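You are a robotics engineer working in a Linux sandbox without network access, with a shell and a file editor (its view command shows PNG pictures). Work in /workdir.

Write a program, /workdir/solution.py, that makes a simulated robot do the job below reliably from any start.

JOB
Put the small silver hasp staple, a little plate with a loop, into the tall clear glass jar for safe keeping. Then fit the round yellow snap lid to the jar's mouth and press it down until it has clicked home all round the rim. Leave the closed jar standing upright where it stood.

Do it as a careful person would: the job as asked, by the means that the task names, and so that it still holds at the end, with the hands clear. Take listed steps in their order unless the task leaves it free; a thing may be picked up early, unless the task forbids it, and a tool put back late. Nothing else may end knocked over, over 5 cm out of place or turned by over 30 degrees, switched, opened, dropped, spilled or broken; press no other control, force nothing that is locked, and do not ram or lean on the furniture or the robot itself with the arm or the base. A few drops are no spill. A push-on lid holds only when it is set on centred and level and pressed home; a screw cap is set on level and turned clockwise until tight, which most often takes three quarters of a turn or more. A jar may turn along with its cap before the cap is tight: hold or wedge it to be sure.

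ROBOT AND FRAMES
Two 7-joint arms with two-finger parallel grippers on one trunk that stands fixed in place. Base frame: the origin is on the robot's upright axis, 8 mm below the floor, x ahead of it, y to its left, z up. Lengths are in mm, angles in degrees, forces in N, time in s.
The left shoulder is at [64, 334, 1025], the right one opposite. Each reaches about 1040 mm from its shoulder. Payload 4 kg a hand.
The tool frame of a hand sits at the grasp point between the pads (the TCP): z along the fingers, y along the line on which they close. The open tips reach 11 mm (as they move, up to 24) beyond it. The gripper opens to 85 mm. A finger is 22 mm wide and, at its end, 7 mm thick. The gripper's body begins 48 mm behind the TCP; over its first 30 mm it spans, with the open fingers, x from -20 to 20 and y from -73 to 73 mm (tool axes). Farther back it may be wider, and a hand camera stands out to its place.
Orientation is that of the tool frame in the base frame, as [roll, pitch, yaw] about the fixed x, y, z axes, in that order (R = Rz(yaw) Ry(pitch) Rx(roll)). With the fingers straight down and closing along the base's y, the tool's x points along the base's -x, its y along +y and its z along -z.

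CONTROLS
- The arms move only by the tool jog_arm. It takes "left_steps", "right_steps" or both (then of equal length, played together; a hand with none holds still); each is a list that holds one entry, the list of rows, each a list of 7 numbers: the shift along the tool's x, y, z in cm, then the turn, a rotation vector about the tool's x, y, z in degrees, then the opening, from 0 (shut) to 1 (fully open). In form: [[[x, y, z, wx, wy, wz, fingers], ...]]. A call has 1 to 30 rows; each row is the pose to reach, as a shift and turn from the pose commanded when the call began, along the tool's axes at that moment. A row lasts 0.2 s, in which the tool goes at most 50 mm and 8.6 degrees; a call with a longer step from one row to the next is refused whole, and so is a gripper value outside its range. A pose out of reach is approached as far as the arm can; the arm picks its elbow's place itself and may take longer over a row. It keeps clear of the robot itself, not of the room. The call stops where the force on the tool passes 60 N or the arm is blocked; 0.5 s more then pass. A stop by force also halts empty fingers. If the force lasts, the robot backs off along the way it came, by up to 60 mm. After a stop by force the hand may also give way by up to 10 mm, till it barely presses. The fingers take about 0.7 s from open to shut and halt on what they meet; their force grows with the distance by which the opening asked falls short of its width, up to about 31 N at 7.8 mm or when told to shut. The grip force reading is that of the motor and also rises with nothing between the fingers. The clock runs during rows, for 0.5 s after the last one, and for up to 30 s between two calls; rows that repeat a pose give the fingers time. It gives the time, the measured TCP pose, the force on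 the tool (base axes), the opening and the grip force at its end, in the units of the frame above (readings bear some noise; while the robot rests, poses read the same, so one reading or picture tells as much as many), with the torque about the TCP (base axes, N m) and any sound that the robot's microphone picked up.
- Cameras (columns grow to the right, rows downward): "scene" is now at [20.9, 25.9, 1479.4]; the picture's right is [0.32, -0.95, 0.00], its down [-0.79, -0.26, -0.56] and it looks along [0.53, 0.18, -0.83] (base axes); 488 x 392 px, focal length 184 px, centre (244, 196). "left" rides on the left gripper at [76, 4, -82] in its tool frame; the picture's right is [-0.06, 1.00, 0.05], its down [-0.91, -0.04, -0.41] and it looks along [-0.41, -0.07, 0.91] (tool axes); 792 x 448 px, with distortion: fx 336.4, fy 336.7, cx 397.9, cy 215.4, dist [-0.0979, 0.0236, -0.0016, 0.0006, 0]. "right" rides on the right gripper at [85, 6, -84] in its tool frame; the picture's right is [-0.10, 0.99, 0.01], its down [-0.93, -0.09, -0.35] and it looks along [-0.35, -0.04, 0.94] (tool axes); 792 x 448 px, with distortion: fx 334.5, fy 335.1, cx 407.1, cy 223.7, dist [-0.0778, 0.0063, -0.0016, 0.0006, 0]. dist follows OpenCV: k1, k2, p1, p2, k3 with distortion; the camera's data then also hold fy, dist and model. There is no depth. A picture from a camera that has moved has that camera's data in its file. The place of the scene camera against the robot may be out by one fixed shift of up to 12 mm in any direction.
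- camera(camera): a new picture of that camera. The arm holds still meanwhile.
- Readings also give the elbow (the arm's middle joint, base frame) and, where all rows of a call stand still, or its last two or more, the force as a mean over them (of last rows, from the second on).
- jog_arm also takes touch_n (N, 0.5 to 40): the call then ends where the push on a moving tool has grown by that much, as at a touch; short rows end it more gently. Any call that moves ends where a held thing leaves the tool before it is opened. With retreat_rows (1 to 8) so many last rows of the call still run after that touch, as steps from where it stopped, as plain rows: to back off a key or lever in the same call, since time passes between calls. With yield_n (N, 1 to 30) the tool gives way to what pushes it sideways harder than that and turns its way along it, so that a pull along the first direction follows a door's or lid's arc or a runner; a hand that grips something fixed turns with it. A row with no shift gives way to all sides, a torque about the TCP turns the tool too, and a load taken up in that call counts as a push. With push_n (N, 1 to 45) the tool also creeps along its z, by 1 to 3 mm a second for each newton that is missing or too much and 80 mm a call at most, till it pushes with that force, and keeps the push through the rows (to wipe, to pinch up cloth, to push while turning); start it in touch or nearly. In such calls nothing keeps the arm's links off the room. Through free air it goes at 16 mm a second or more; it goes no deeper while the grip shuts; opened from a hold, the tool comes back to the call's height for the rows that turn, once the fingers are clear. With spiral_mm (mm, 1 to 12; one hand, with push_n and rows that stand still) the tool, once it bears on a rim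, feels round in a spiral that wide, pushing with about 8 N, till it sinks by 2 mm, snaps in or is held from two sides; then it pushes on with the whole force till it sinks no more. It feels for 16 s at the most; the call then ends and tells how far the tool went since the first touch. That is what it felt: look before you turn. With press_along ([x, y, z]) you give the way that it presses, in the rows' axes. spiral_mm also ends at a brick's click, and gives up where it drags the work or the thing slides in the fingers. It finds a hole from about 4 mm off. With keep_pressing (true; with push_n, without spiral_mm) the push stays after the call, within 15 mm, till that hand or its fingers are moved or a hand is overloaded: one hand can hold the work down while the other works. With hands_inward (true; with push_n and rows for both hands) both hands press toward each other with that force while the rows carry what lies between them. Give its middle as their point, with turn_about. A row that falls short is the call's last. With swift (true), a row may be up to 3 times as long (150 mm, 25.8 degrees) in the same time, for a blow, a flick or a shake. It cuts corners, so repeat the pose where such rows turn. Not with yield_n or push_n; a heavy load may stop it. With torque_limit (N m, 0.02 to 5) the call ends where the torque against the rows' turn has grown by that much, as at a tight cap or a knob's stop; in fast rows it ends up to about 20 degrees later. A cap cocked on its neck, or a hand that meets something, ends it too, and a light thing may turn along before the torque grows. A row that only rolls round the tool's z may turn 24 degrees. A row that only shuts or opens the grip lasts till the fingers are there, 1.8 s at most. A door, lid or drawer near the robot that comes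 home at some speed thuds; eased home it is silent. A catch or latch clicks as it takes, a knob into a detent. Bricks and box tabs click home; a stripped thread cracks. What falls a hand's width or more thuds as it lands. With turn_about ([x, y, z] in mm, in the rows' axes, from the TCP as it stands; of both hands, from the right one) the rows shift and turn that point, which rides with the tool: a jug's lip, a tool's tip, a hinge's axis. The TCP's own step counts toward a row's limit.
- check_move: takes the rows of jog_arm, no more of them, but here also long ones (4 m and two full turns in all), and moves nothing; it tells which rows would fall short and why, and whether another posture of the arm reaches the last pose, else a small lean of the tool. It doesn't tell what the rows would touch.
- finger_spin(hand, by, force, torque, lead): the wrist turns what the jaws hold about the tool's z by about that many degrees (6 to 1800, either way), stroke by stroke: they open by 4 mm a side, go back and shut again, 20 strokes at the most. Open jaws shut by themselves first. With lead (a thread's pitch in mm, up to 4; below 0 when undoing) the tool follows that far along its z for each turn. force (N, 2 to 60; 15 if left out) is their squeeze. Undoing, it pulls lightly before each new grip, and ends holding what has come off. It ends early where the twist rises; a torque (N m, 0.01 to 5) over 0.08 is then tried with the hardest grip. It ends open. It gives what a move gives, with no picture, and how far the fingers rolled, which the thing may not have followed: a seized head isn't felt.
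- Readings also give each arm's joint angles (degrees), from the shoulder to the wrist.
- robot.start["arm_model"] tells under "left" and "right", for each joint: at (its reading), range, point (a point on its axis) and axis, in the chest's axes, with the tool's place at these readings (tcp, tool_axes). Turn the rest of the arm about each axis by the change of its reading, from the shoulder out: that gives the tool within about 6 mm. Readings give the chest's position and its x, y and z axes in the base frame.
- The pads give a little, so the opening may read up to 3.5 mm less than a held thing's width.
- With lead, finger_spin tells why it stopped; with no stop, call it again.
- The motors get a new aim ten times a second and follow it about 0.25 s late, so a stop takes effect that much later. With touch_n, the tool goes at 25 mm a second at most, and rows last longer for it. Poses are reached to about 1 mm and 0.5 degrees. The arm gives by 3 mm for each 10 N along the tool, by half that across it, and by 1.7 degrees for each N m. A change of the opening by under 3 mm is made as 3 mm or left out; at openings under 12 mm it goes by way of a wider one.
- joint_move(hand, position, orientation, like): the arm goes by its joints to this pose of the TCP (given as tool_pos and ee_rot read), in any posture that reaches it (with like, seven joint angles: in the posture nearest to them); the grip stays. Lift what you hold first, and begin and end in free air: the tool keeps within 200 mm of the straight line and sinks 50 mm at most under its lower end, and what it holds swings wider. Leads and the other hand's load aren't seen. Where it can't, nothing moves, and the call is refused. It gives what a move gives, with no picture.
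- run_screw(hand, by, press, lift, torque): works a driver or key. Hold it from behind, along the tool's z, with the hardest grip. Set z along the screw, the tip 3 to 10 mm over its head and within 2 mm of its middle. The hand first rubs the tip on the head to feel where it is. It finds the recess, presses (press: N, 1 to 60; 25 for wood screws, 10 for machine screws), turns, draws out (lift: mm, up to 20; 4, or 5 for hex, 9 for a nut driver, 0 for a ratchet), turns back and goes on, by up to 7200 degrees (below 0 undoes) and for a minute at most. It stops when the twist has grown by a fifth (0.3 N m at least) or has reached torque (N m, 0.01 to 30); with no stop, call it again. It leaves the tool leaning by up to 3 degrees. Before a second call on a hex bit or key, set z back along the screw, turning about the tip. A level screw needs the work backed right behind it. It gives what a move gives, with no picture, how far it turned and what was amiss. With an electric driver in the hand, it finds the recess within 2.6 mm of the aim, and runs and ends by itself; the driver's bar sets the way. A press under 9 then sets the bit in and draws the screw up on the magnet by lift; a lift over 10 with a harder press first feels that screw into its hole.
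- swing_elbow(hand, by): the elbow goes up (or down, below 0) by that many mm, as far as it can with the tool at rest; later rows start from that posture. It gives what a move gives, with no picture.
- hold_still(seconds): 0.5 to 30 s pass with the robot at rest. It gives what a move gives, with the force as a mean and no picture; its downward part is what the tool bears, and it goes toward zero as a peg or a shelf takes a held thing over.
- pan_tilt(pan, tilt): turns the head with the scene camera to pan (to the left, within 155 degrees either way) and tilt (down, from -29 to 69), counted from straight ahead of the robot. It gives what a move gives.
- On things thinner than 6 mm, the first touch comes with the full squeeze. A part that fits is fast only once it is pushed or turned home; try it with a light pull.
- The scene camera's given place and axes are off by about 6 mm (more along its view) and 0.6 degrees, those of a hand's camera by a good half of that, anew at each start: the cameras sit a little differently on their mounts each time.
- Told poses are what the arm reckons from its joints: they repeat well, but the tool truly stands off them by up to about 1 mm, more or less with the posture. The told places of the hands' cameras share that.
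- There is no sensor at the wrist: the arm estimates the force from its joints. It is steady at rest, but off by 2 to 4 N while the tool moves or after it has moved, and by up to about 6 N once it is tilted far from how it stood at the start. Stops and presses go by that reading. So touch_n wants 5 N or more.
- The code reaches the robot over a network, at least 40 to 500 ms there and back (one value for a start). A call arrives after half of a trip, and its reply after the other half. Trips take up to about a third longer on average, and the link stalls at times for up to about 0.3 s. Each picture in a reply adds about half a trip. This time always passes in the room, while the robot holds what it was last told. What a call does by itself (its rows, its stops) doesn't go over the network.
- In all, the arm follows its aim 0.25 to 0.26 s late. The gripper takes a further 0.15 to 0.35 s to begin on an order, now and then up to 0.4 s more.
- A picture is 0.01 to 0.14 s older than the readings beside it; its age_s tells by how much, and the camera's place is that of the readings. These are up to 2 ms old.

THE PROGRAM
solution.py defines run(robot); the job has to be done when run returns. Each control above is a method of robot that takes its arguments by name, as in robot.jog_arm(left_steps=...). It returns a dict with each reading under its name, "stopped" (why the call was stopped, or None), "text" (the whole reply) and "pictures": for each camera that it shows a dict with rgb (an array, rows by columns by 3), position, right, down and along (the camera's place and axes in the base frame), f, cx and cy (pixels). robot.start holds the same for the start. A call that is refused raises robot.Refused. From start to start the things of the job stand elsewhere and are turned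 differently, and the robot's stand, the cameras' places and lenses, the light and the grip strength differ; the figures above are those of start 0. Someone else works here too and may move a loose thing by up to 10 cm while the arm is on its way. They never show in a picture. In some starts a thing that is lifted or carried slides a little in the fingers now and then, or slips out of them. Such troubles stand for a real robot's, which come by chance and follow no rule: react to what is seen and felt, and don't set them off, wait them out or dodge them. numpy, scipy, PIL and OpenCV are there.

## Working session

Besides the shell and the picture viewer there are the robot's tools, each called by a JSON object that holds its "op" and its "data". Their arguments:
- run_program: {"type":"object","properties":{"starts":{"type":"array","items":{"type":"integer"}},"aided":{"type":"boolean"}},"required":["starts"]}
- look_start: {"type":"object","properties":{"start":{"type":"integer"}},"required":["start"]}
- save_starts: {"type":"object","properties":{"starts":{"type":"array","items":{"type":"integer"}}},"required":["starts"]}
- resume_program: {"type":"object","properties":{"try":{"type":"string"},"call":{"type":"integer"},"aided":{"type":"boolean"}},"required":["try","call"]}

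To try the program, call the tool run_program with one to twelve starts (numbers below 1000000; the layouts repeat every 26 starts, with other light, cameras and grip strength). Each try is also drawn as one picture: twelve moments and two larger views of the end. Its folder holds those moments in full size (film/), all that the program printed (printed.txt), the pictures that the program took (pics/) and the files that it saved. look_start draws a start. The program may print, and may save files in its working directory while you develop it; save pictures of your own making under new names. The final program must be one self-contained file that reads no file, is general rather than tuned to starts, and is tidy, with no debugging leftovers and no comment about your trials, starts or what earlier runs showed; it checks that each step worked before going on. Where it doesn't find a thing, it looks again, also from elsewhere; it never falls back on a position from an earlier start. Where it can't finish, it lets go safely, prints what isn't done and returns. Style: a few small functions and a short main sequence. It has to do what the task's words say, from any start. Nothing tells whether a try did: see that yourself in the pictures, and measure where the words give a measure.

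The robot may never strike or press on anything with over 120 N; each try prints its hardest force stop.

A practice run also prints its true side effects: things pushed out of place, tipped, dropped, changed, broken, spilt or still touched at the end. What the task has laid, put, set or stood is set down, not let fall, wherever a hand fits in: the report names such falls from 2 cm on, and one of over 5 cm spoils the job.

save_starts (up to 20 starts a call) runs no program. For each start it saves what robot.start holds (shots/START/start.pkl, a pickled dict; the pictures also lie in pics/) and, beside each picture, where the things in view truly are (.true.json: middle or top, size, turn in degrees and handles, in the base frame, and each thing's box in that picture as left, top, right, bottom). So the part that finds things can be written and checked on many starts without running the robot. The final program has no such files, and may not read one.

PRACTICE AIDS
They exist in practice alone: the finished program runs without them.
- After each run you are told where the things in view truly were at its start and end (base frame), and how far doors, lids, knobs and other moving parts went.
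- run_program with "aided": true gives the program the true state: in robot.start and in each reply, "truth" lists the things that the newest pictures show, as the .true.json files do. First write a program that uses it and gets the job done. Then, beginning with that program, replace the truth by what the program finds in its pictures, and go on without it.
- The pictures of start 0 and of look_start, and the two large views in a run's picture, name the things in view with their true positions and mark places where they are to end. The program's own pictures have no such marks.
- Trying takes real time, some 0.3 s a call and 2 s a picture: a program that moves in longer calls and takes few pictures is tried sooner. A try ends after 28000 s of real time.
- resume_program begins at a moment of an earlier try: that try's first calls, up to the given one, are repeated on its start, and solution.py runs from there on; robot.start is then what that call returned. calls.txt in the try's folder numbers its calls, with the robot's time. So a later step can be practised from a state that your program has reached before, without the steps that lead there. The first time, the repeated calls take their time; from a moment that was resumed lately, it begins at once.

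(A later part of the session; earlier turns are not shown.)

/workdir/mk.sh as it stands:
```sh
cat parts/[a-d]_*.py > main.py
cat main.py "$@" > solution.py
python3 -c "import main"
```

```bash
cd /workdir && cat parts/c_robot.py; cp -r parts parts_bak10; sh mk.sh; wc -l solution.py; grep -n "open(\|pickle\|truth\|log(" solution.py; awk 'length>120' solution.py; python3 -m pyflakes solution.py
```

```text
# ---------------------------------------------------------------- robot and scene

class Arms:
    """Moves the hands to poses in the base frame and keeps the newest readings."""

    def __init__(self, robot):
        self.robot, self.reading, self.heard = robot, robot.start, ""
        self.aim = {hand: self.pose(hand) for hand in HANDS}
        self.jaws = dict.fromkeys(HANDS, JAWS_OPEN)

    def pose(self, hand):
        turn = Rotation.from_euler("xyz", self.reading[hand + "_ee_rot"], degrees=True)
        return np.array(self.reading[hand + "_tool_pos"]), turn.as_matrix()

    def opening(self, hand):
        return self.reading[hand + "_opening"]

    def force(self, hand):
        return np.array(self.reading[hand + "_wrist_force"])

    def pinches(self, hand):
        return self.jaws[hand] == 0 and self.opening(hand) > 0.3

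    def corners(self, hand, edge):
        """The upper (edge 1) or lower (edge -1) corners of a hand's two fingertips."""
        (position, turn), jaws = self.pose(hand), self.opening(hand)
        return np.array([position + turn @ [11 * edge, side * jaws / 2, tip_reach(jaws)] for side in (-1, 1)])

    def listen(self, reply):
        self.heard += "".join(line for line in reply["text"].splitlines() if line.startswith("heard"))
        return reply

    def picture(self, hand):
        return self.listen(self.robot.camera(camera=hand))["pictures"][hand]

    def unfold(self, goals):
        """Go to the goals by the joints, into postures with the elbows up and outward."""
        for hand, (position, turn) in goals.items():
            angles = Rotation.from_matrix(turn).as_euler("xyz", degrees=True)
            with suppress(self.robot.Refused):
                self.reading = self.robot.joint_move(hand=hand, position=position.tolist(), orientation=angles.tolist(),
                                                     like=[-25 * SIDE[hand], 45, -45 * SIDE[hand], 80, 0, 60, 0])
                self.aim[hand] = position, turn
        self.move(goals)

    def move(self, goals, jaws=None, step=40, rest=0, give=6, **options):
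        """Go straight to the goals; True unless the move was stopped or ended more than `give` off."""
        changes = {}
        for hand, (position, turn) in goals.items():
            start, axes = self.aim[hand]
            self.jaws[hand] = self.jaws[hand] if jaws is None else jaws
            changes[hand] = axes.T @ (position - start), Rotation.from_matrix(axes.T @ turn).as_rotvec(degrees=True)
        rows = min(int((np.linalg.norm(list(changes.values()), axis=2) / [step, 8]).max()) + 1, 30 - rest)
        shares = [min(row / rows, 1) for row in range(1, rows + rest + 1)]
        for hand, (shift, turn) in changes.items():
            options[hand + "_steps"] = [[[*s * shift / 10, *s * turn, self.jaws[hand] / JAWS_OPEN] for s in shares]]
        self.reading = self.listen(self.robot.jog_arm(**options))
        arrived = [hand for hand in goals
                   if not self.reading["stopped"] and np.linalg.norm(self.pose(hand)[0] - goals[hand][0]) < give]
        self.aim.update({hand: goals[hand] if hand in arrived else self.pose(hand) for hand in goals})
        return len(arrived) == len(goals)

    def go(self, goals, **options):
        """A move that has to arrive."""
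        if not self.move(goals, **options):
            raise Setback(self.reading["stopped"] or "a hand fell short of its goal")

    def shifted(self, hands, by):
        return {hand: (self.aim[hand][0] + by, self.aim[hand][1]) for hand in hands}

    def back_off(self, goals, **options):
        """Move out of contact; the robot halts such a move each time a thing leaves a hand."""
        return any(self.move(goals, **options) for _ in range(3))

    def rise(self, height):
        """Lift both hands straight up to at least this height, and open those that hold nothing."""
        self.back_off({hand: (position + max(height - position[2], 0) * UP, turn)
                       for hand, (position, turn) in self.aim.items()}, step=20)
        empty = [hand for hand in HANDS if self.jaws[hand] < JAWS_OPEN and not self.pinches(hand)]
        if empty:
            self.move(self.shifted(empty, 0), jaws=JAWS_OPEN)


def stance(stands, shift=0):
    return {hand: (np.add(position, shift, dtype=float), attitude(heading, pitch))
            for hand, (position, heading, pitch) in zip(HANDS, stands)}


class Scene:
    """What is known of the bench and the things on it."""

    def __init__(self, arms):
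        self.arms, self.mounts = arms, {hand: np.zeros(6) for hand in HANDS}
        self.bench = self.middle = self.jar = self.jar_home = self.lid = None
        self.misses, self.views, self.touches, self.tried, self.doubted = 0, [], [], [], []

    def look(self, hands=HANDS):
        poses = {hand: self.arms.pose(hand) for hand in HANDS}
        jaws = {hand: self.arms.opening(hand) for hand in HANDS}
        return [View(hand, self.arms.picture(hand), poses, jaws, self.mounts[hand]) for hand in hands]

    def missing(self, thing):
        """Note a failed search, so that the next survey is made from elsewhere."""
        self.misses += 1
        return Setback(f"the {thing} is not seen where it was sought")

    def survey(self):
        """Photograph the bench from six places and find its height, the jar and the lid."""
        shift = LOOKOUT_SHIFTS[self.misses % len(LOOKOUT_SHIFTS)]
        middle, self.views = WORK_MIDDLE + shift, []
        for stands in LOOKOUTS:
            self.arms.unfold(stance(stands, shift))
            self.views += self.look()
        if self.bench is None:
            self.bench = max(np.arange(680.0, 900, 4),
                             key=lambda z: agreement(self.views, grid(middle + z * UP, WORK_HALF, 5)).mean())
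        for _ in range(2):
            self.bench = calibrate(self.views, self.mounts, middle + self.bench * UP, 0.05 if self.touches else 30)
        self.middle = middle + self.bench * UP
        self.jar, score = search(self.views, jar_evidence, self.middle, WORK_HALF, 5, (4, 3, 2, 1, 1))
        if score < 0.3:
            raise self.missing("jar")
        on_bench = match_lid(self.views, self.middle, WORK_HALF)
        on_jar = match_lid(self.views, self.seat(), (35, 35, 10))
        self.lid, score = max(on_bench, on_jar, key=lambda match: match[1])
        if score < 0.3:
            raise self.missing("lid")

    def check_touch(self, height):
        """Take the bench's height from the touches so far; call for a new survey if this one was unexpected."""
        self.touches.append(height)
        expected, self.bench = self.bench, median_low(self.touches)
        if abs(height - expected) > 4:
            raise Setback("the fingers did not meet the bench at the expected height")

    def check_jar(self, views):
        """Call for a new survey if the jar shows better elsewhere, unless one has already confirmed this place."""
        here, about = (search(views, jar_evidence, self.jar, (half, half, 0), step, (3, 2))[1]
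                       for half, step in ((4, 2), (110, 5)))
        in_sight = sum(jar_evidence(view, self.jar[None], 3)[1][0] for view in views) > 0.1
        if in_sight and about > 1.5 * here + 0.1 and not count_near(self.jar, self.doubted) and not self.lid_on_jar():
            self.doubted.append(self.jar)
            raise Setback("the jar seems to have moved")

    def staple_in_jar(self):
        return fit_staple(self.views, self.jar + JAR_FLOOR * UP, 32).score > 0.2

    def find_staple(self):
        """Of the glinting spots on the bench, the one most like the staple's plate and least tried in vain."""
        def merit(glint, staple):
            remote = 1 + (span(staple.foot - self.jar) / 800) ** 2
            return glint * max(staple.score, 0.01) / remote / (1 + count_near(staple.foot, self.tried))

        glints = metal_glints(self.views, self.middle, WORK_HALF, 6)
        found = [(glint, fit_staple(self.views, spot)) for glint, spot in glints]
        return max(found, key=lambda pair: merit(*pair))[1]

    def front_edge(self):
        """The direction into the bench, and how far along it the bench begins."""
        points = grid(self.middle, WORK_HALF, 4)
        flat = agreement(self.views, points) - 0.4
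        edges = product(unit(np.arange(-30, 31, 2)), range(400, 800, 5))
        return max(edges, key=lambda edge: flat[points @ edge[0] > edge[1]].sum())

    def seat(self):
        """Where the lid's foot is when it lies in the jar's mouth."""
        return self.jar + (JAR_HEIGHT - PLUG_HEIGHT + 1) * UP

    def lid_on_jar(self):
        return span(self.lid - self.jar) < JAR_RADIUS

    def lid_seated(self, play):
        return span(self.lid - self.jar) < 8 and self.lid[2] - self.seat()[2] < play

    def check_lid_seated(self):
        self.lid = spot_lid(self.look(), self.seat())
        if not self.lid_seated(MOUTH_PLAY):
            raise Setback("the lid does not lie in the jar's mouth")

    def overhead(self):
        return (self.bench or 0) + TRAVEL_HEIGHT + 15


# ---------------------------------------------------------------- planning

def plan_reach(spots, jaws, obstacles, yaw, margin):
    """The hand and attitude that best get down to these spots, if possible with the jaws along a yaw."""
    options = []
    for hand, heading, pitch, lean in product(HANDS, range(-120, 121, 5), range(35, 86, 10), (0, -15, 15)):
        turn = attitude(heading, pitch, lean)
        poses = [pose_with(PINCH_POINT, spot + 14 * UP, turn) for spot in spots]
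        if all(can_reach(hand, (position + (TRAVEL_HEIGHT - 14) * UP, turn)) for position, _ in poses):
            room = min(clearance(pose, jaws, *obstacle) for pose in poses for obstacle in obstacles)
            skew, way = abs((heading - yaw) % 180 - 90), spots[0] - SHOULDER[hand]
            strain = 0.03 * abs(heading - bearing(way)) + 0.03 * span(way) + ((pitch - 62) / 11) ** 2 + 0.4 * abs(lean)
            if room > margin:
                options.append((min(room, 25) - 0.15 * skew - strain, hand, turn))
    if not options:
        raise Setback("no hand can get there")
    return max(options, key=lambda option: option[0])[1:]


def plan_pinch(staple, jar, lid, margin=0):
    return plan_reach([staple.foot], PINCH_JAWS, [(jar, JAR_HEIGHT), (lid, LID_HEIGHT)], staple.yaw, margin)


def rim_grips(foot, jar):
    """Pairs of headings from which the left and the right hand can hold the lid at this foot."""
    lifted, on_jar = np.r_[foot[:2], jar[2] + CARRY_HEIGHT], span(foot - jar) < JAR_RADIUS
    free = [[heading for heading in range(-114, 115, 3) if can_reach(hand, rim_pose(lifted, heading))
             and (on_jar or clearance(rim_pose(foot, heading), JAWS_OPEN, jar, JAR_HEIGHT) > 12)] for hand in HANDS]
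    return [np.array(pair) for pair in product(*free) if 138 <= pair[1] - pair[0] <= 168]


def widest(grips):
    return max(map(np.ptp, grips), default=0)


def plan_carry(scene, start, end):
    """Headings for taking a round thing and for setting it down: far apart, with little turn in between."""
    ends = rim_grips(start, scene.jar), rim_grips(end, end)
    width = min(map(widest, ends))
    if not width:
        raise Setback("the hands can't reach round it")
    pairs = product(*([grip for grip in grips if np.ptp(grip) == width] for grips in ends))
    return min(pairs, key=lambda pair: abs(pair[0][0] - pair[1][0]) + 0.5 * abs(pair[1].mean()))


def free_places(scene, foot, others):
    """Places on the bench, the nearest first, to which a round thing can go without meeting the others."""
    inward, edge = scene.front_edge()
    for distance, heading in product(range(30, 211, 15), range(0, 360, 15)):
        place = foot + distance * unit(heading)
        passings = [span(np.linspace(foot, place, 20) - other) for other in others]
        if (place @ inward > min(edge + 60, foot @ inward - 1)
                and all(passing.min() >= min(passing[0], 2.4 * JAR_RADIUS) for passing in passings)):
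            yield place


def plan_slide(scene):
    """Start, end, hand and attitude of a fingertip's push that takes the lid to where both hands get round it."""
    for place in free_places(scene, scene.lid, [scene.jar]):
        if widest(rim_grips(place, scene.jar)) >= 162:
            way = unit(bearing(place - scene.lid))
            path = np.linspace(scene.lid - (LID_RADIUS + 26) * way, place - LID_RADIUS * way, 3)
            with suppress(Setback):
                return path[0], path[-1], *plan_reach(path, 0, [(scene.jar, JAR_HEIGHT)], bearing(way), margin=10)
    raise Setback("the lid can't be pushed to a better place")


def plan_room(scene, staple):
    """The nearest place for the jar that lets a hand get at the staple."""
    for place in free_places(scene, scene.jar, [scene.lid, staple.foot]):
        with suppress(Setback):
            plan_carry(scene, scene.jar, place)
            plan_pinch(staple, place, scene.lid, margin=10)
            return place
    raise Setback("the jar can't be set out of the way")


936 solution.py
131:        self.colour = np.log(picture["rgb"].astype(np.float32) + 12)
python3.13: No module named pyflakes
```

{"op": "run_program", "data": {"starts": [52010,52011,52012,52013,52014,52015,52016,52017,52018,52019,52020,52021], "aided": false}}

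```text
start 52010: the program ran to its end; ended at 955 s after 300 calls; force stops 0; side effects: guide was pushed out of place; bolt was pushed out of place; bolt was pushed out of place; bolt was pushed out of place; hinge was pushed out of place; bolt/rear was changed; picture: runs/065_start52010/film.png
truly, at the start (base frame, mm): hasp staple middle [720.0, 273.0, 789.0], turned 49.0 degrees; glass storage jar middle [725.0, 112.0, 860.0], turned -136.0 degrees
truly, at the end (base frame, mm): 
truly, parts that move: hinge leaf turns from 0 (shut) to -180 (open) degrees: -86.8 at the start, -86.8 to -86.8 on the way, -86.8 at the end; hinge leaf turns from 0 (shut) to -180 (open) degrees: 0 at the start, 0 to 0 on the way, 0 at the end; hinge leaf turns from 0 (shut) to -180 (open) degrees: -14.2 at the start, -14.2 to -14.2 on the way, -14.2 at the end; hinge leaf turns from 0 (shut) to -180 (open) degrees: 0 at the start, 0 to 0 on the way, 0 at the end; hinge leaf turns from 0 (shut) to -180 (open) degrees: 0 at the start, 0 to 0 on the way, 0 at the end; hinge leaf turns from 0 (shut) to -180 (open) degrees: 0 at the start, 0 to 0 on the way, 0 at the end; hinge leaf turns from 0 (shut) to -180 (open) degrees: 0 at the start, 0 to 0 on the way, 0 at the end; front bolt guide slides from 29 (shut) to 85 (open) mm: 41.4 at the start, 29 to 84 on the way, 47 at the end
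stow_staple: the staple was not heard to land
stow_staple: a hand fell short of its goal
stow_staple: the staple is not seen where it was sought
stow_staple: the fingers did not meet the bench at the expected height
stow_staple: the fingers did not meet the bench at the expected height
stow_staple: the fingers did not meet the bench at the expected height
stow_staple: the fingers did not meet the bench at the expected height
stow_staple: the fingers shut on nothing
stow_staple: the fingers shut on nothing
stow_staple: the staple is not seen where it was sought
stow_staple: the fingers did not meet the bench at the expected height
stow_staple: the fingers did not meet the bench at the expected height
Not done: the staple is not in the jar, and the lid is not on.

start 52011: the program ran to its end; ended at 420 s after 141 calls; force stops 0; side effects: none; picture: runs/065_start52011/film.png
truly, at the start (base frame, mm): hasp staple middle [712.0, 135.0, 786.0], turned -56.0 degrees; glass storage jar middle [591.0, -30.0, 857.0], turned -179.0 degrees
truly, at the end (base frame, mm): hasp staple middle [592.0, -26.0, 791.0], turned -124.0 degrees; glass storage jar middle [591.0, -26.0, 857.0], turned -178.0 degrees; steel backing bar middle [829.0, 557.0, 788.0], turned -90.0 degrees; black hinge middle [758.0, -631.0, 782.0], turned -151.0 degrees; hinge leaf middle [770.0, -636.0, 786.0], turned to -86.7 degrees (shut 0.0, open -180.0); black hinge middle [755.0, -651.0, 791.0], turned -19.0 degrees; black hinge middle [766.0, -629.0, 776.0], turned -151.0 degrees; hinge leaf middle [803.0, -617.0, 782.0], turned to 0.0 degrees (shut 0.0, open -180.0); black hinge middle [806.0, -618.0, 780.0], turned -111.0 degrees; sheet offcut middle [850.0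, -590.0, 780.0], turned -98.0 degrees; hinge leaf middle [773.0, -663.0, 778.0], turned to 0.0 degrees (shut 0.0, open -180.0); hinge leaf middle [805.0, -654.0, 781.0], turned to 0.0 degrees (shut 0.0, open -180.0); black hinge middle [807.0, -653.0, 779.0], turned -59.0 degrees; small tin middle [624.0, 770.0, 805.0], turned -90.0 degrees; rivet snap middle [948.0, -568.0, 790.0], turned 149.0 degrees; front bolt guide middle [1007.0, -497.0, 823.0], slid to 41.4 (shut 29.0, open 85.0)
truly, parts that move: hinge leaf turns from 0 (shut) to -180 (open) degrees: -86.7 at the start, -86.7 to -86.7 on the way, -86.7 at the end; hinge leaf turns from 0 (shut) to -180 (open) degrees: 0 at the start, 0 to 0 on the way, 0 at the end; hinge leaf turns from 0 (shut) to -180 (open) degrees: 0 at the start, 0 to 0 on the way, 0 at the end; hinge leaf turns from 0 (shut) to -180 (open) degrees: -14.2 at the start, -14.2 to -14.2 on the way, -14.2 at the end; front bolt guide slides from 29 (shut) to 85 (open) mm: 41.4 at the start, 29 to 46.4 on the way, 41.4 at the end; left drawer slides from 0 (shut) to 330 (open) mm: 0 at the start, 0 to 0 on the way, 0 at the end; hinge leaf turns from 0 (shut) to -180 (open) degrees: 0 at the start, 0 to 0 on the way, 0 at the end; hinge leaf turns from 0 (shut) to -180 (open) degrees: 0 at the start, 0 to 0 on the way, 0 at the end
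close_jar: stopped in row 3 (right hand): the force on the tool changed by as much as was asked; the commanded pose now lies on the row's line, as far along as the tool got
Done: the staple is in the jar and the lid has snapped home.

start 52012: the program ran to its end; ended at 640 s after 214 calls; force stops 0; side effects: none; picture: runs/065_start52012/film.png
truly, at the start (base frame, mm): hasp staple middle [696.0, 297.0, 798.0], turned 58.0 degrees; glass storage jar middle [759.0, 12.0, 869.0], turned -14.0 degrees
truly, at the end (base frame, mm): hasp staple middle [786.0, 1.0, 810.0], turned 157.0 degrees; glass storage jar middle [759.0, 12.0, 869.0], turned -14.0 degrees; steel backing bar middle [817.0, 614.0, 801.0], turned -83.0 degrees; hinge leaf middle [925.0, -556.0, 794.0], turned to 0.0 degrees (shut 0.0, open -180.0); black hinge middle [927.0, -556.0, 792.0], turned -105.0 degrees; black hinge middle [940.0, -540.0, 790.0], turned -139.0 degrees; hinge leaf middle [942.0, -542.0, 788.0], turned to 0.0 degrees (shut 0.0, open -180.0); hinge leaf middle [953.0, -554.0, 793.0], turned to -17.3 degrees (shut 0.0, open -180.0); black hinge middle [954.0, -555.0, 788.0], turned -142.0 degrees; sheet offcut middle [968.0, -523.0, 792.0], turned -91.0 degrees; black hinge middle [959.0, -578.0, 796.0], turned -108.0 degrees; hinge leaf middle [962.0, -578.0, 794.0], turned to 0.0 degrees (shut 0.0, open -180.0); black hinge middle [962.0, -593.0, 799.0], turned -152.0 degrees; black hinge middle [969.0, -574.0, 794.0], turned 1.0 degrees; hinge leaf middle [969.0, -572.0, 792.0], turned to 0.0 degrees (shut 0.0, open -180.0); hinge leaf middle [984.0, -535.0, 791.0], turned to 0.0 degrees (shut 0.0, open -180.0)
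truly, parts that move: hinge leaf turns from 0 (shut) to -180 (open) degrees: 0 at the start, 0 to 0 on the way, 0 at the end; hinge leaf turns from 0 (shut) to -180 (open) degrees: 0 at the start, 0 to 0 on the way, 0 at the end; hinge leaf turns from 0 (shut) to -180 (open) degrees: -14.5 at the start, -14.5 to -14.5 on the way, -14.5 at the end; hinge leaf turns from 0 (shut) to -180 (open) degrees: -58.9 at the start, -58.9 to -58.9 on the way, -58.9 at the end; hinge leaf turns from 0 (shut) to -180 (open) degrees: -86.8 at the start, -86.8 to -86.8 on the way, -86.8 at the end; hinge leaf turns from 0 (shut) to -180 (open) degrees: 0 at the start, 0 to 0 on the way, 0 at the end; hinge leaf turns from 0 (shut) to -180 (open) degrees: 0 at the start, 0 to 0 on the way, 0 at the end; hinge leaf turns from 0 (shut) to -180 (open) degrees: 0 at the start, 0 to 0 on the way, 0 at the end
stow_staple: the staple has slipped from the fingers
stow_staple: the staple has slipped from the fingers
stow_staple: stopped in row 6 (left hand): the held thing left the tool; the commanded pose is now the measured one
stow_staple: the staple was not heard to land
Done: the staple is in the jar and the lid has snapped home.

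start 52013: the program ran to its end; ended at 369 s after 155 calls; force stops 0; side effects: none; picture: runs/065_start52013/film.png
truly, at the start (base frame, mm): hasp staple middle [872.0, 35.0, 791.0], turned -174.0 degrees; glass storage jar middle [763.0, -179.0, 862.0], turned -79.0 degrees
truly, at the end (base frame, mm): hasp staple middle [772.0, -184.0, 796.0], turned -127.0 degrees; glass storage jar middle [764.0, -178.0, 862.0], turned -80.0 degrees; lid middle [764.0, -178.0, 947.0], turned -68.0 degrees; small tin middle [780.0, 631.0, 810.0], turned -96.0 degrees; steel backing bar middle [960.0, 397.0, 794.0], turned -96.0 degrees
truly, parts that move: left drawer slides from 0 (shut) to 330 (open) mm: 0 at the start, 0 to 0 on the way, 0 at the end; hinge leaf turns from 0 (shut) to -180 (open) degrees: 0 at the start, 0 to 0 on the way, 0 at the end; hinge leaf turns from 0 (shut) to -180 (open) degrees: -87.9 at the start, -87.9 to -87.9 on the way, -87.9 at the end; hinge leaf turns from 0 (shut) to -180 (open) degrees: 0 at the start, 0 to 0 on the way, 0 at the end; hinge leaf turns from 0 (shut) to -180 (open) degrees: 0 at the start, 0 to 0 on the way, 0 at the end; front bolt guide slides from 29 (shut) to 85 (open) mm: 29.2 at the start, 29.2 to 29.2 on the way, 29.2 at the end; hinge leaf turns from 0 (shut) to -180 (open) degrees: 0 at the start, 0 to 0 on the way, 0 at the end; hinge leaf turns from 0 (shut) to -180 (open) degrees: 0 at the start, 0 to 0 on the way, 0 at the end
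Done: the staple is in the jar and the lid has snapped home.

start 52014: the program ran to its end; ended at 222 s after 89 calls; force stops 0; side effects: none; picture: runs/065_start52014/film.png
truly, at the start (base frame, mm): hasp staple middle [746.0, 101.0, 794.0], turned 71.0 degrees; glass storage jar middle [748.0, -51.0, 865.0], turned -40.0 degrees
truly, at the end (base frame, mm): hasp staple middle [762.0, -56.0, 799.0], turned 61.0 degrees; glass storage jar middle [748.0, -50.0, 865.0], turned -40.0 degrees; steel backing bar middle [877.0, 486.0, 797.0], turned -94.0 degrees; small tin middle [689.0, 714.0, 813.0], turned -94.0 degrees; sheet offcut middle [812.0, -660.0, 788.0], turned -102.0 degrees; spare bolt guide middle [950.0, -546.0, 788.0], turned 161.0 degrees; front bolt guide middle [975.0, -579.0, 831.0], slid to 41.4 (shut 29.0, open 85.0); rivet snap middle [910.0, -645.0, 798.0], turned 145.0 degrees; rivet middle [971.0, -432.0, 785.0], turned -87.0 degrees; spare bolt guide middle [978.0, -503.0, 788.0], turned 1.0 degrees; spare bolt guide middle [969.0, -639.0, 845.0], turned -73.0 degrees; front bolt guide middle [977.0, -589.0, 816.0], slid to 29.0 (shut 29.0, open 85.0); lid middle [748.0, -50.0, 950.0], turned -84.0 degrees; spare bolt guide middle [999.0, -568.0, 820.0], turned -16.0 degrees; sliding bolt middle [1005.0, -624.0, 837.0], turned 165.0 degrees; ball-pein hammer middle [938.0, -479.0, 796.0], turned 35.0 degrees
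truly, parts that move: front bolt guide slides from 29 (shut) to 85 (open) mm: 41.4 at the start, 29 to 41.4 on the way, 29 at the end; hinge leaf turns from 0 (shut) to -180 (open) degrees: 0 at the start, 0 to 0 on the way, 0 at the end; hinge leaf turns from 0 (shut) to -180 (open) degrees: -87.4 at the start, -87.4 to -87.4 on the way, -87.4 at the end; hinge leaf turns from 0 (shut) to -180 (open) degrees: 0 at the start, 0 to 0 on the way, 0 at the end
Done: the staple is in the jar and the lid has snapped home.

start 52015: the program ran to its end; ended at 241 s after 90 calls; force stops 0; side effects: none; picture: runs/065_start52015/film.png
truly, at the start (base frame, mm): hasp staple middle [834.0, 14.0, 795.0], turned 70.0 degrees; glass storage jar middle [775.0, 97.0, 866.0], turned 85.0 degrees
truly, at the end (base frame, mm): hasp staple middle [779.0, 111.0, 800.0], turned 89.0 degrees; glass storage jar middle [774.0, 97.0, 866.0], turned 85.0 degrees; small tin middle [780.0, 670.0, 814.0], turned -97.0 degrees; steel backing bar middle [956.0, 433.0, 798.0], turned -97.0 degrees; lid middle [774.0, 97.0, 951.0], turned -97.0 degrees; sheet offcut middle [832.0, -708.0, 789.0], turned -105.0 degrees; old punched disc middle [846.0, 208.0, 785.0], turned -65.0 degrees; punched disc middle [839.0, 190.0, 785.0], turned 31.0 degrees; old punched disc middle [870.0, 211.0, 785.0], turned -28.0 degrees; old punched disc middle [897.0, 226.0, 785.0], turned -60.0 degrees; spare bolt guide middle [976.0, -601.0, 789.0], turned -22.0 degrees; punched disc middle [908.0, 228.0, 785.0], turned -81.0 degrees; old punched disc middle [918.0, 233.0, 785.0], turned -20.0 degrees; front bolt guide middle [999.0, -636.0, 832.0], slid to 41.4 (shut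 29.0, open 85.0); rivet snap middle [931.0, -698.0, 799.0], turned 142.0 degrees; spare bolt guide middle [1006.0, -560.0, 789.0], turned -2.0 degrees
truly, parts that move: hinge leaf turns from 0 (shut) to -180 (open) degrees: 0 at the start, 0 to 0 on the way, 0 at the end; hinge leaf turns from 0 (shut) to -180 (open) degrees: 0 at the start, 0 to 0 on the way, 0 at the end; hinge leaf turns from 0 (shut) to -180 (open) degrees: -14.5 at the start, -14.5 to -14.5 on the way, -14.5 at the end; left drawer slides from 0 (shut) to 330 (open) mm: 0 at the start, 0 to 0 on the way, 0 at the end; front bolt guide slides from 29 (shut) to 85 (open) mm: 41.4 at the start, 41.4 to 41.4 on the way, 41.4 at the end
Done: the staple is in the jar and the lid has snapped home.

start 52016: the program ran to its end; ended at 311 s after 109 calls; force stops 0; side effects: none; picture: runs/065_start52016/film.png
truly, at the start (base frame, mm): hasp staple middle [744.0, 329.0, 791.0], turned -129.0 degrees; glass storage jar middle [778.0, 100.0, 863.0], turned -119.0 degrees; lid middle [723.0, -147.0, 793.0], turned -84.0 degrees
truly, at the end (base frame, mm): hasp staple middle [791.0, 95.0, 796.0], turned -109.0 degrees; glass storage jar middle [777.0, 100.0, 863.0], turned -120.0 degrees; steel backing bar middle [814.0, 591.0, 794.0], turned -84.0 degrees; sheet offcut middle [940.0, -550.0, 786.0], turned -92.0 degrees; lid middle [777.0, 100.0, 948.0], turned -94.0 degrees; hinge leaf middle [954.0, -562.0, 784.0], turned to 0.0 degrees (shut 0.0, open -180.0); small tin middle [591.0, 785.0, 811.0], turned -84.0 degrees; hinge leaf middle [957.0, -582.0, 793.0], turned to 0.0 degrees (shut 0.0, open -180.0); black hinge middle [956.0, -563.0, 782.0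], turned -124.0 degrees; black hinge middle [959.0, -584.0, 791.0], turned -136.0 degrees; punched disc middle [931.0, 285.0, 781.0], turned -45.0 degrees; hinge leaf middle [975.0, -595.0, 790.0], turned to -41.3 degrees (shut 0.0, open -180.0); black hinge middle [975.0, -595.0, 782.0], turned -150.0 degrees
truly, parts that move: hinge leaf turns from 0 (shut) to -180 (open) degrees: 0 at the start, 0 to 0 on the way, 0 at the end; hinge leaf turns from 0 (shut) to -180 (open) degrees: 0 at the start, 0 to 0 on the way, 0 at the end; hinge leaf turns from 0 (shut) to -180 (open) degrees: 0 at the start, 0 to 0 on the way, 0 at the end; hinge leaf turns from 0 (shut) to -180 (open) degrees: -86.9 at the start, -86.9 to -86.9 on the way, -86.9 at the end; hinge leaf turns from 0 (shut) to -180 (open) degrees: -58.3 at the start, -58.3 to -58.3 on the way, -58.3 at the end; hinge leaf turns from 0 (shut) to -180 (open) degrees: 0 at the start, 0 to 0 on the way, 0 at the end; hinge leaf turns from 0 (shut) to -180 (open) degrees: -17.6 at the start, -17.6 to -17.6 on the way, -17.6 at the end; left drawer slides from 0 (shut) to 330 (open) mm: 0 at the start, 0 to 0 on the way, 0 at the end
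stow_staple: the staple is not seen where it was sought
Done: the staple is in the jar and the lid has snapped home.

start 52017: the program ran to its end; ended at 323 s after 109 calls; force stops 0; side effects: none; picture: runs/065_start52017/film.png
truly, at the start (base frame, mm): hasp staple middle [825.0, 279.0, 782.0], turned -18.0 degrees; glass storage jar middle [697.0, 202.0, 853.0], turned 17.0 degrees
truly, at the end (base frame, mm): hasp staple middle [682.0, 205.0, 787.0], turned 78.0 degrees; glass storage jar middle [697.0, 202.0, 853.0], turned 16.0 degrees; lid middle [697.0, 202.0, 938.0], turned -93.0 degrees; small tin middle [734.0, 731.0, 801.0], turned -92.0 degrees; steel backing bar middle [929.0, 508.0, 784.0], turned -92.0 degrees; old punched disc middle [900.0, 278.0, 772.0], turned -54.0 degrees; punched disc middle [919.0, 289.0, 771.0], turned -21.0 degrees; old punched disc middle [912.0, 278.0, 771.0], turned -28.0 degrees; old punched disc middle [932.0, 298.0, 771.0], turned -25.0 degrees; old punched disc middle [923.0, 277.0, 771.0], turned -91.0 degrees; punched disc middle [877.0, 226.0, 772.0], turned -59.0 degrees; old punched disc middle [920.0, 267.0, 772.0], turned -76.0 degrees; punched disc middle [888.0, 232.0, 771.0], turned -33.0 degrees; old punched disc middle [934.0, 282.0, 771.0], turned -59.0 degrees; old punched disc middle [919.0, 259.0, 771.0], turned -55.0 degrees; punched disc middle [947.0, 294.0, 771.0], turned -63.0 degrees
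truly, parts that move: hinge leaf turns from 0 (shut) to -180 (open) degrees: 0 at the start, 0 to 0 on the way, 0 at the end; hinge leaf turns from 0 (shut) to -180 (open) degrees: -86.4 at the start, -86.4 to -86.4 on the way, -86.4 at the end; hinge leaf turns from 0 (shut) to -180 (open) degrees: 0 at the start, 0 to 0 on the way, 0 at the end; hinge leaf turns from 0 (shut) to -180 (open) degrees: 0 at the start, 0 to 0 on the way, 0 at the end; hinge leaf turns from 0 (shut) to -180 (open) degrees: 0 at the start, 0 to 0 on the way, 0 at the end; hinge leaf turns from 0 (shut) to -180 (open) degrees: 0 at the start, 0 to 0 on the way, 0 at the end; left drawer slides from 0 (shut) to 330 (open) mm: 0 at the start, 0 to 0 on the way, 0 at the end
stow_staple: the staple is not seen where it was sought
Done: the staple is in the jar and the lid has snapped home.

start 52018: the program ran to its end; ended at 248 s after 88 calls; force stops 0; side effects: none; picture: runs/065_start52018/film.png
truly, at the start (base frame, mm): hasp staple middle [751.0, 5.0, 796.0], turned -73.0 degrees; glass storage jar middle [752.0, -78.0, 868.0], turned -136.0 degrees
truly, at the end (base frame, mm): hasp staple middle [767.0, -81.0, 801.0], turned 2.0 degrees; glass storage jar middle [752.0, -78.0, 868.0], turned -135.0 degrees; steel backing bar middle [901.0, 479.0, 800.0], turned -93.0 degrees; small tin middle [711.0, 706.0, 816.0], turned -93.0 degrees; lid middle [752.0, -78.0, 953.0], turned -53.0 degrees; spare bolt guide middle [982.0, -552.0, 790.0], turned -18.0 degrees; rivet snap middle [943.0, -651.0, 800.0], turned 145.0 degrees; front bolt guide middle [1007.0, -585.0, 834.0], slid to 41.4 (shut 29.0, open 85.0); rivet middle [1003.0, -437.0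, 788.0], turned -86.0 degrees; spare bolt guide middle [1010.0, -509.0, 791.0], turned 2.0 degrees; front bolt guide middle [1010.0, -594.0, 819.0], slid to 29.0 (shut 29.0, open 85.0)
truly, parts that move: hinge leaf turns from 0 (shut) to -180 (open) degrees: 0 at the start, 0 to 0 on the way, 0 at the end; hinge leaf turns from 0 (shut) to -180 (open) degrees: 0 at the start, 0 to 0 on the way, 0 at the end; hinge leaf turns from 0 (shut) to -180 (open) degrees: -86.7 at the start, -86.7 to -86.7 on the way, -86.7 at the end; front bolt guide slides from 29 (shut) to 85 (open) mm: 41.4 at the start, 29 to 41.4 on the way, 29 at the end; left drawer slides from 0 (shut) to 330 (open) mm: 0 at the start, 0 to 0 on the way, 0 at the end; hinge leaf turns from 0 (shut) to -180 (open) degrees: 0 at the start, 0 to 0 on the way, 0 at the end; hinge leaf turns from 0 (shut) to -180 (open) degrees: 0 at the start, 0 to 0 on the way, 0 at the end
Done: the staple is in the jar and the lid has snapped home.

start 52019: the program ran to its end; ended at 899 s after 289 calls; force stops 0; side effects: hinge was pushed out of place; hinge/leaf was changed; picture: runs/065_start52019/film.png
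truly, at the start (base frame, mm): hasp staple middle [601.0, 294.0, 798.0], turned 124.0 degrees; glass storage jar middle [798.0, 238.0, 869.0], turned -177.0 degrees
truly, at the end (base frame, mm): hasp staple middle [586.0, 287.0, 797.0], turned 126.0 degrees; glass storage jar middle [798.0, 238.0, 869.0], turned -177.0 degrees; punched disc middle [750.0, 392.0, 788.0], turned -105.0 degrees; punched disc middle [750.0, 373.0, 788.0], turned -59.0 degrees; old punched disc middle [798.0, 459.0, 788.0], turned -49.0 degrees; old punched disc middle [808.0, 436.0, 788.0], turned -42.0 degrees; old punched disc middle [812.0, 464.0, 788.0], turned -83.0 degrees; old punched disc middle [810.0, 422.0, 788.0], turned -18.0 degrees; old punched disc middle [809.0, 409.0, 788.0], turned -5.0 degrees; punched disc middle [825.0, 452.0, 788.0], turned -76.0 degrees; punched disc middle [804.0, 389.0, 788.0], turned -72.0 degrees; old punched disc middle [812.0, 395.0, 788.0], turned -11.0 degrees; old punched disc middle [820.0, 408.0, 788.0], turned 132.0 degrees; punched disc middle [824.0, 418.0, 788.0], turned -23.0 degrees; punched disc middle [833.0, 461.0, 788.0], turned -57.0 degrees; punched disc middle [833.0, 437.0, 788.0], turned -57.0 degrees
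truly, parts that move: hinge leaf turns from 0 (shut) to -180 (open) degrees: 0 at the start, 0 to 0 on the way, 0 at the end; hinge leaf turns from 0 (shut) to -180 (open) degrees: -87.1 at the start, -87.1 to -87.1 on the way, -87.1 at the end; hinge leaf turns from 0 (shut) to -180 (open) degrees: 0 at the start, 0 to 0 on the way, 0 at the end; hinge leaf turns from 0 (shut) to -180 (open) degrees: 0 at the start, 0 to 0 on the way, 0 at the end; hinge leaf turns from 0 (shut) to -180 (open) degrees: 0 at the start, 0 to 0 on the way, 0 at the end; hinge leaf turns from 0 (shut) to -180 (open) degrees: 0 at the start, 0 to 0 on the way, 0 at the end; hinge leaf turns from 0 (shut) to -180 (open) degrees: 0 at the start, 0 to 0 on the way, 0 at the end; front bolt guide slides from 29 (shut) to 85 (open) mm: 41.4 at the start, 29 to 46.4 on the way, 46.4 at the end
stow_staple: the staple has slipped from the fingers
stow_staple: the fingers did not meet the bench at the expected height
stow_staple: the fingers did not meet the bench at the expected height
stow_staple: stopped in row 15 (left hand): the force on the tool changed by as much as was asked; the commanded pose now lies on the row's line, as far along as the tool got
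stow_staple: stopped in row 15 (left hand): the force on the tool changed by as much as was asked; the commanded pose now lies on the row's line, as far along as the tool got
stow_staple: the staple is not seen where it was sought
stow_staple: the staple is not seen where it was sought
stow_staple: the fingers did not meet the bench at the expected height
stow_staple: the fingers shut on nothing
stow_staple: the fingers did not meet the bench at the expected height
stow_staple: the fingers shut on nothing
stow_staple: the fingers shut on nothing
Not done: the staple is not in the jar, and the lid is not on.

start 52020: the program ran to its end; ended at 470 s after 161 calls; force stops 0; side effects: none; picture: runs/065_start52020/film.png
truly, at the start (base frame, mm): hasp staple middle [650.0, 44.0, 783.0], turned 41.0 degrees; glass storage jar middle [749.0, -152.0, 854.0], turned -99.0 degrees
truly, at the end (base frame, mm): hasp staple middle [775.0, -172.0, 788.0], turned 55.0 degrees; glass storage jar middle [749.0, -153.0, 854.0], turned -99.0 degrees; lid middle [749.0, -153.0, 939.0], turned -94.0 degrees; steel backing bar middle [858.0, 448.0, 785.0], turned -94.0 degrees; small tin middle [671.0, 678.0, 802.0], turned -94.0 degrees; sheet offcut middle [786.0, -696.0, 778.0], turned -102.0 degrees; rivet middle [948.0, -469.0, 774.0], turned -88.0 degrees; spare bolt guide middle [926.0, -584.0, 777.0], turned 161.0 degrees; spare bolt guide middle [954.0, -541.0, 777.0], turned 1.0 degrees; rivet snap middle [885.0, -682.0, 787.0], turned 144.0 degrees; spare bolt guide middle [975.0, -606.0, 809.0], turned -16.0 degrees; ball-pein hammer middle [915.0, -517.0, 785.0], turned 35.0 degrees; sliding bolt middle [981.0, -662.0, 826.0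], turned 164.0 degrees; rivet middle [994.0, -506.0, 774.0], turned 53.0 degrees; rivet middle [998.0, -544.0, 774.0], turned -7.0 degrees; sliding bolt middle [991.0, -653.0, 804.0], turned 94.0 degrees
truly, parts that move: kitchen scale tare button slides from 0 (shut) to 2 (open) mm: -0 at the start, -0 to -0 on the way, -0 at the end; hinge leaf turns from 0 (shut) to -180 (open) degrees: 0 at the start, 0 to 0 on the way, 0 at the end; rear bolt guide slides from -85 (shut) to -21 (open) mm: -72.1 at the start, -72.1 to -72.1 on the way, -72.1 at the end; hinge leaf turns from 0 (shut) to -180 (open) degrees: 0 at the start, 0 to 0 on the way, 0 at the end; hinge leaf turns from 0 (shut) to -180 (open) degrees: -14.4 at the start, -14.4 to -14.4 on the way, -14.4 at the end; hinge leaf turns from 0 (shut) to -180 (open) degrees: -86.8 at the start, -86.8 to -86.8 on the way, -86.8 at the end; hinge leaf turns from 0 (shut) to -180 (open) degrees: 0 at the start, 0 to 0 on the way, 0 at the end; hinge leaf turns from 0 (shut) to -180 (open) degrees: 0 at the start, 0 to 0 on the way, 0 at the end
stow_staple: the staple is not seen where it was sought
stow_staple: the fingers did not meet the bench at the expected height
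stow_staple: the staple has slipped from the fingers
Done: the staple is in the jar and the lid has snapped home.

start 52021: the program ran to its end; ended at 377 s after 138 calls; force stops 0; side effects: none; picture: runs/065_start52021/film.png
truly, at the start (base frame, mm): hasp staple middle [688.0, 129.0, 790.0], turned 109.0 degrees; glass storage jar middle [769.0, -27.0, 861.0], turned 78.0 degrees; lid middle [678.0, -239.0, 791.0], turned -94.0 degrees
truly, at the end (base frame, mm): hasp staple middle [791.0, -36.0, 795.0], turned 63.0 degrees; glass storage jar middle [769.0, -26.0, 861.0], turned 78.0 degrees; small tin middle [710.0, 702.0, 809.0], turned -94.0 degrees; steel backing bar middle [896.0, 472.0, 792.0], turned -94.0 degrees; black hinge middle [725.0, -706.0, 786.0], turned -156.0 degrees; sheet offcut middle [821.0, -673.0, 784.0], turned -102.0 degrees; spare bolt guide middle [961.0, -560.0, 784.0], turned 161.0 degrees; front bolt guide middle [985.0, -594.0, 827.0], slid to 41.4 (shut 29.0, open 85.0); rivet snap middle [920.0, -659.0, 794.0], turned 144.0 degrees; spare bolt guide middle [989.0, -518.0, 784.0], turned 1.0 degrees; spare bolt guide middle [1009.0, -582.0, 816.0], turned -16.0 degrees; sliding bolt middle [1015.0, -639.0, 833.0], turned 164.0 degrees; lid middle [769.0, -26.0, 946.0], turned -94.0 degrees
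truly, parts that move: left drawer slides from 0 (shut) to 330 (open) mm: 0 at the start, 0 to 0 on the way, 0 at the end; front bolt guide slides from 29 (shut) to 85 (open) mm: 41.4 at the start, 29 to 41.4 on the way, 41.4 at the end; rear bolt guide slides from -85 (shut) to -21 (open) mm: -72.1 at the start, -72.1 to -72.1 on the way, -72.1 at the end
stow_staple: the staple is not seen where it was sought
Done: the staple is in the jar and the lid has snapped home.
```

View /workdir/runs/065_start52010/film.png

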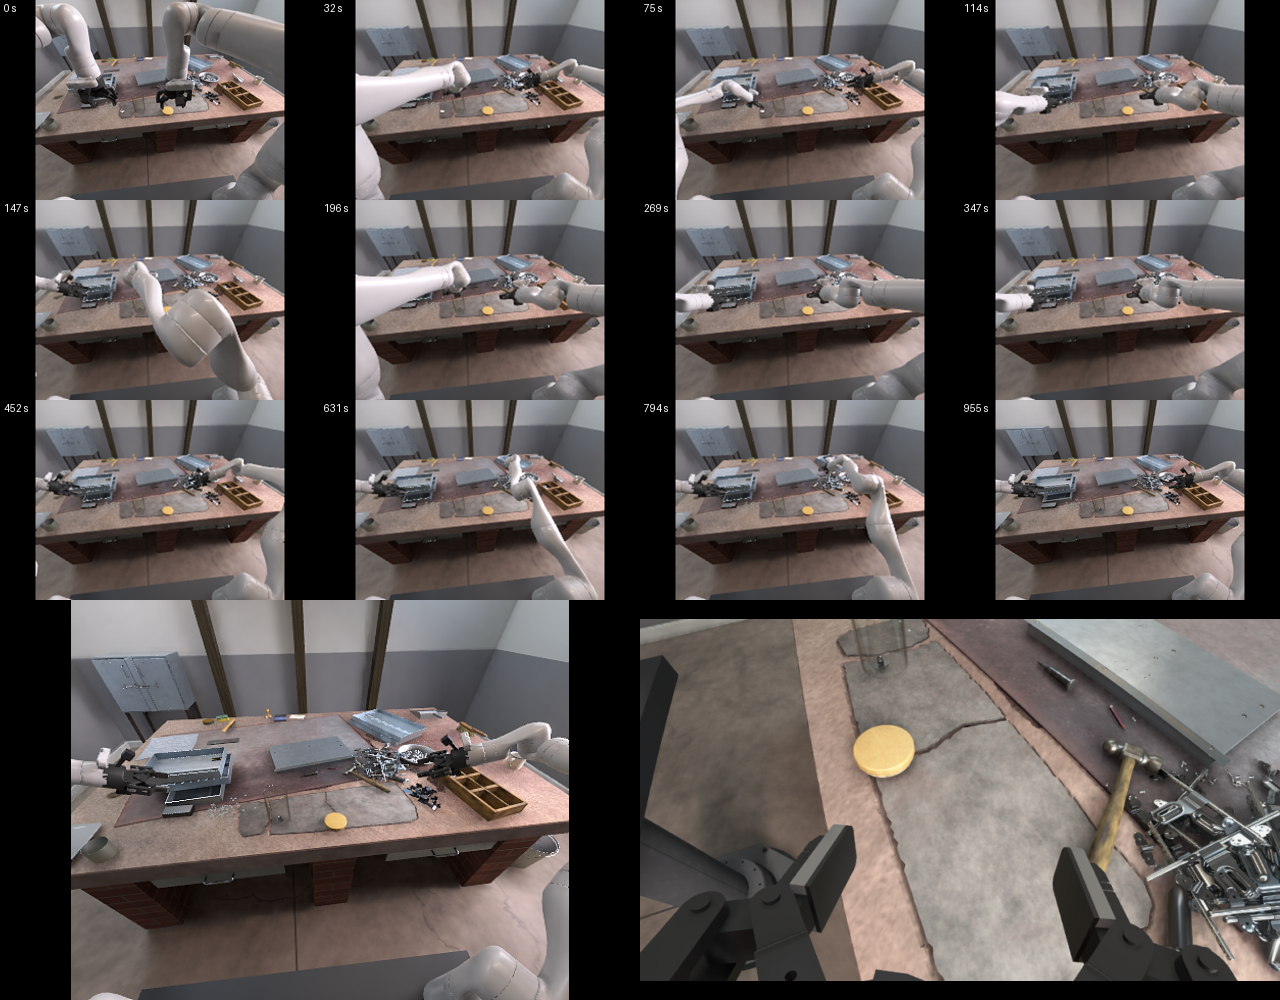

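```bash
cd /workdir && ls runs/065_start52010 runs/065_start52010/pics | head -40; head -70 runs/065_start52010/calls.txt | cut -c1-200; cat parts/z_dev.py
```

```text
runs/065_start52010:
calls.txt
film
film.png
pics
printed.txt
solution.py

runs/065_start52010/pics:
000_left.json
000_left.png
000_right.json
000_right.png
000_scene.json
000_scene.png
006_left.json
006_left.png
007_right.json
007_right.png
013_left.json
013_left.png
014_right.json
014_right.png
020_left.json
020_left.png
021_right.json
021_right.png
024_left.json
024_left.png
025_right.json
025_right.png
028_left.json
028_left.png
038_left.json
038_left.png
039_right.json
039_right.png
042_left.json
042_left.png
043_right.json
1 6.0 s joint_move
2 16.1 s joint_move
3 16.9 s jog_arm
4 17.0 s camera
5 17.2 s camera
6 24.4 s joint_move
7 32.0 s joint_move
8 32.8 s jog_arm
9 33.0 s camera
10 33.2 s camera
11 41.9 s joint_move
12 50.4 s joint_move
13 51.2 s jog_arm
14 51.3 s camera
15 51.5 s camera
16 67.7 s jog_arm
17 67.8 s camera
18 68.0 s camera
19 75.3 s jog_arm
20 75.4 s camera
21 77.4 s jog_arm
22 80.5 s jog_arm
23 81.3 s jog_arm
24 83.1 s jog_arm
25 85.9 s jog_arm
26 87.3 s jog_arm
27 89.8 s jog_arm
28 89.9 s camera
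29 90.0 s camera
30 94.3 s jog_arm
31 94.4 s camera
32 94.6 s camera
33 96.9 s jog_arm
34 98.5 s jog_arm
35 100.3 s jog_arm
36 106.8 s joint_move
37 114.0 s joint_move
38 114.8 s jog_arm
39 114.9 s camera
40 115.1 s camera
41 122.3 s joint_move
42 129.9 s joint_move
43 130.7 s jog_arm
44 130.8 s camera
45 131.0 s camera
46 138.8 s joint_move
47 147.1 s joint_move
48 147.9 s jog_arm
49 148.0 s camera
50 148.3 s camera
51 162.0 s jog_arm
52 162.1 s camera
53 162.2 s camera
54 169.6 s jog_arm
55 169.7 s camera
56 171.6 s jog_arm
57 174.3 s jog_arm
58 175.1 s jog_arm
59 176.5 s jog_arm
60 182.1 s joint_move
61 187.5 s joint_move
62 188.3 s jog_arm
63 188.4 s camera
64 188.6 s camera
65 195.8 s joint_move
66 203.3 s joint_move
67 204.3 s jog_arm
68 204.5 s camera
69 204.6 s camera
70 212.4 s joint_move


# ======== dev logging
import pickle as _pk, inspect as _in
np.set_printoptions(precision=2, suppress=True, linewidth=220)
_LOG=open('log.txt','w'); _PICS=[]; _T={}
def _log(*a): print(*a,file=_LOG,flush=True)
def _who(): return '/'.join(f.function for f in _in.stack()[2:5] if not f.function.startswith(('_','<','go','persist','run')))
def _truth(rep):
    for t in rep.get('truth') or []:
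        if t['name'] in ('lid','glass storage jar','hasp staple'):
            v=(t['centre'],t['tilt'],t['yaw'])
            if _T.get(t['name'])!=v: _T[t['name']]=v; _log('      TRUTH',t['name'],*v)
_move=Arms.move
def _m(self,goals,*a,**kw):
    ok=_move(self,goals,*a,**kw); r=self.reading
    _log(r['clock'],_who(),a or kw,ok,r['stopped'] or '',[l for l in r['text'].splitlines() if l.startswith('heard')] or '')
    for h in goals: _log('     ',h[0],self.pose(h)[0],'err',(self.pose(h)[0]-goals[h][0]).round(1),'hd',round(bearing(goals[h][1][:,2])),'F',r[h+'_wrist_force'],'op',r[h+'_opening'],np.round(r[h+'_joint angles']).astype(int))
    return ok
Arms.move=_m
def _look(self,hands=HANDS):
    poses={h:self.arms.pose(h) for h in HANDS}; jaws={h:self.arms.opening(h) for h in HANDS}; out=[]
    for h in hands:
        rep=self.arms.listen(self.arms.robot.camera(camera=h)); _truth(rep); v=View(h,rep['pictures'][h],poses,jaws,self.mounts[h]); out.append(v)
        p=dict(rep['pictures'][h]); p['rgb']=cv2.imencode('.png',p['rgb'])[1]
        _PICS.append(dict(hand=h,picture=p,poses=poses,jaws=jaws,mount=v.mount,nudge=v.nudge,who=_who(),truth=dict(_T),bench=self.bench,jar=self.jar)); _log('   pic',len(_PICS)-1,h)
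    return out
Scene.look=_look
def _wrap(name,fmt=lambda r:r):
    f=globals()[name]
    def _g(*a,**k):
        r=f(*a,**k); _log('  ',name,_who(),fmt(r)); return r
    globals()[name]=_g
for _n in ('calibrate','fit_staple','plan_carry','plan_room'): _wrap(_n)
_wrap('plan_slide',lambda r:r[:3])
_wrap('plan_reach',lambda r:(r[0],round(bearing(r[1][:,2])),r[1][2]))
_wrap('metal_glints',lambda r:np.array([g for g,p in r])*100)
_search=search
def search(views,ev,*a):
    r=_search(views,ev,*a)
    if hasattr(ev,'__name__'): _log('   search',ev.__name__,_who(),r[0],round(r[1],2))
    return r
_cj=Scene.check_jar
def _c(self,views):
    _cj(self,views)
Scene.check_jar=_c
_ct=Scene.check_touch
def _t(self,h):
    _log('   touch',round(h,1),'bench',round(self.bench,1)); _ct(self,h)
Scene.check_touch=_t
_feel=Hold.feel
def _f(self):
    r=_feel(self); _log('   felt',r,'R',round(span(np.vstack([self.arms.corners(h,1) for h in HANDS])-r).mean(),1),'squeeze',round(self.squeeze,1),'pressure',round(self.pressure()-self.idle,1),'idle',round(self.idle,1),'trim',round(self.trim,1)); return r
Hold.feel=_f
_run=run
def run(robot):
    try: _run(robot)
    finally: _pk.dump(_PICS,open('views.pkl','wb'))
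```

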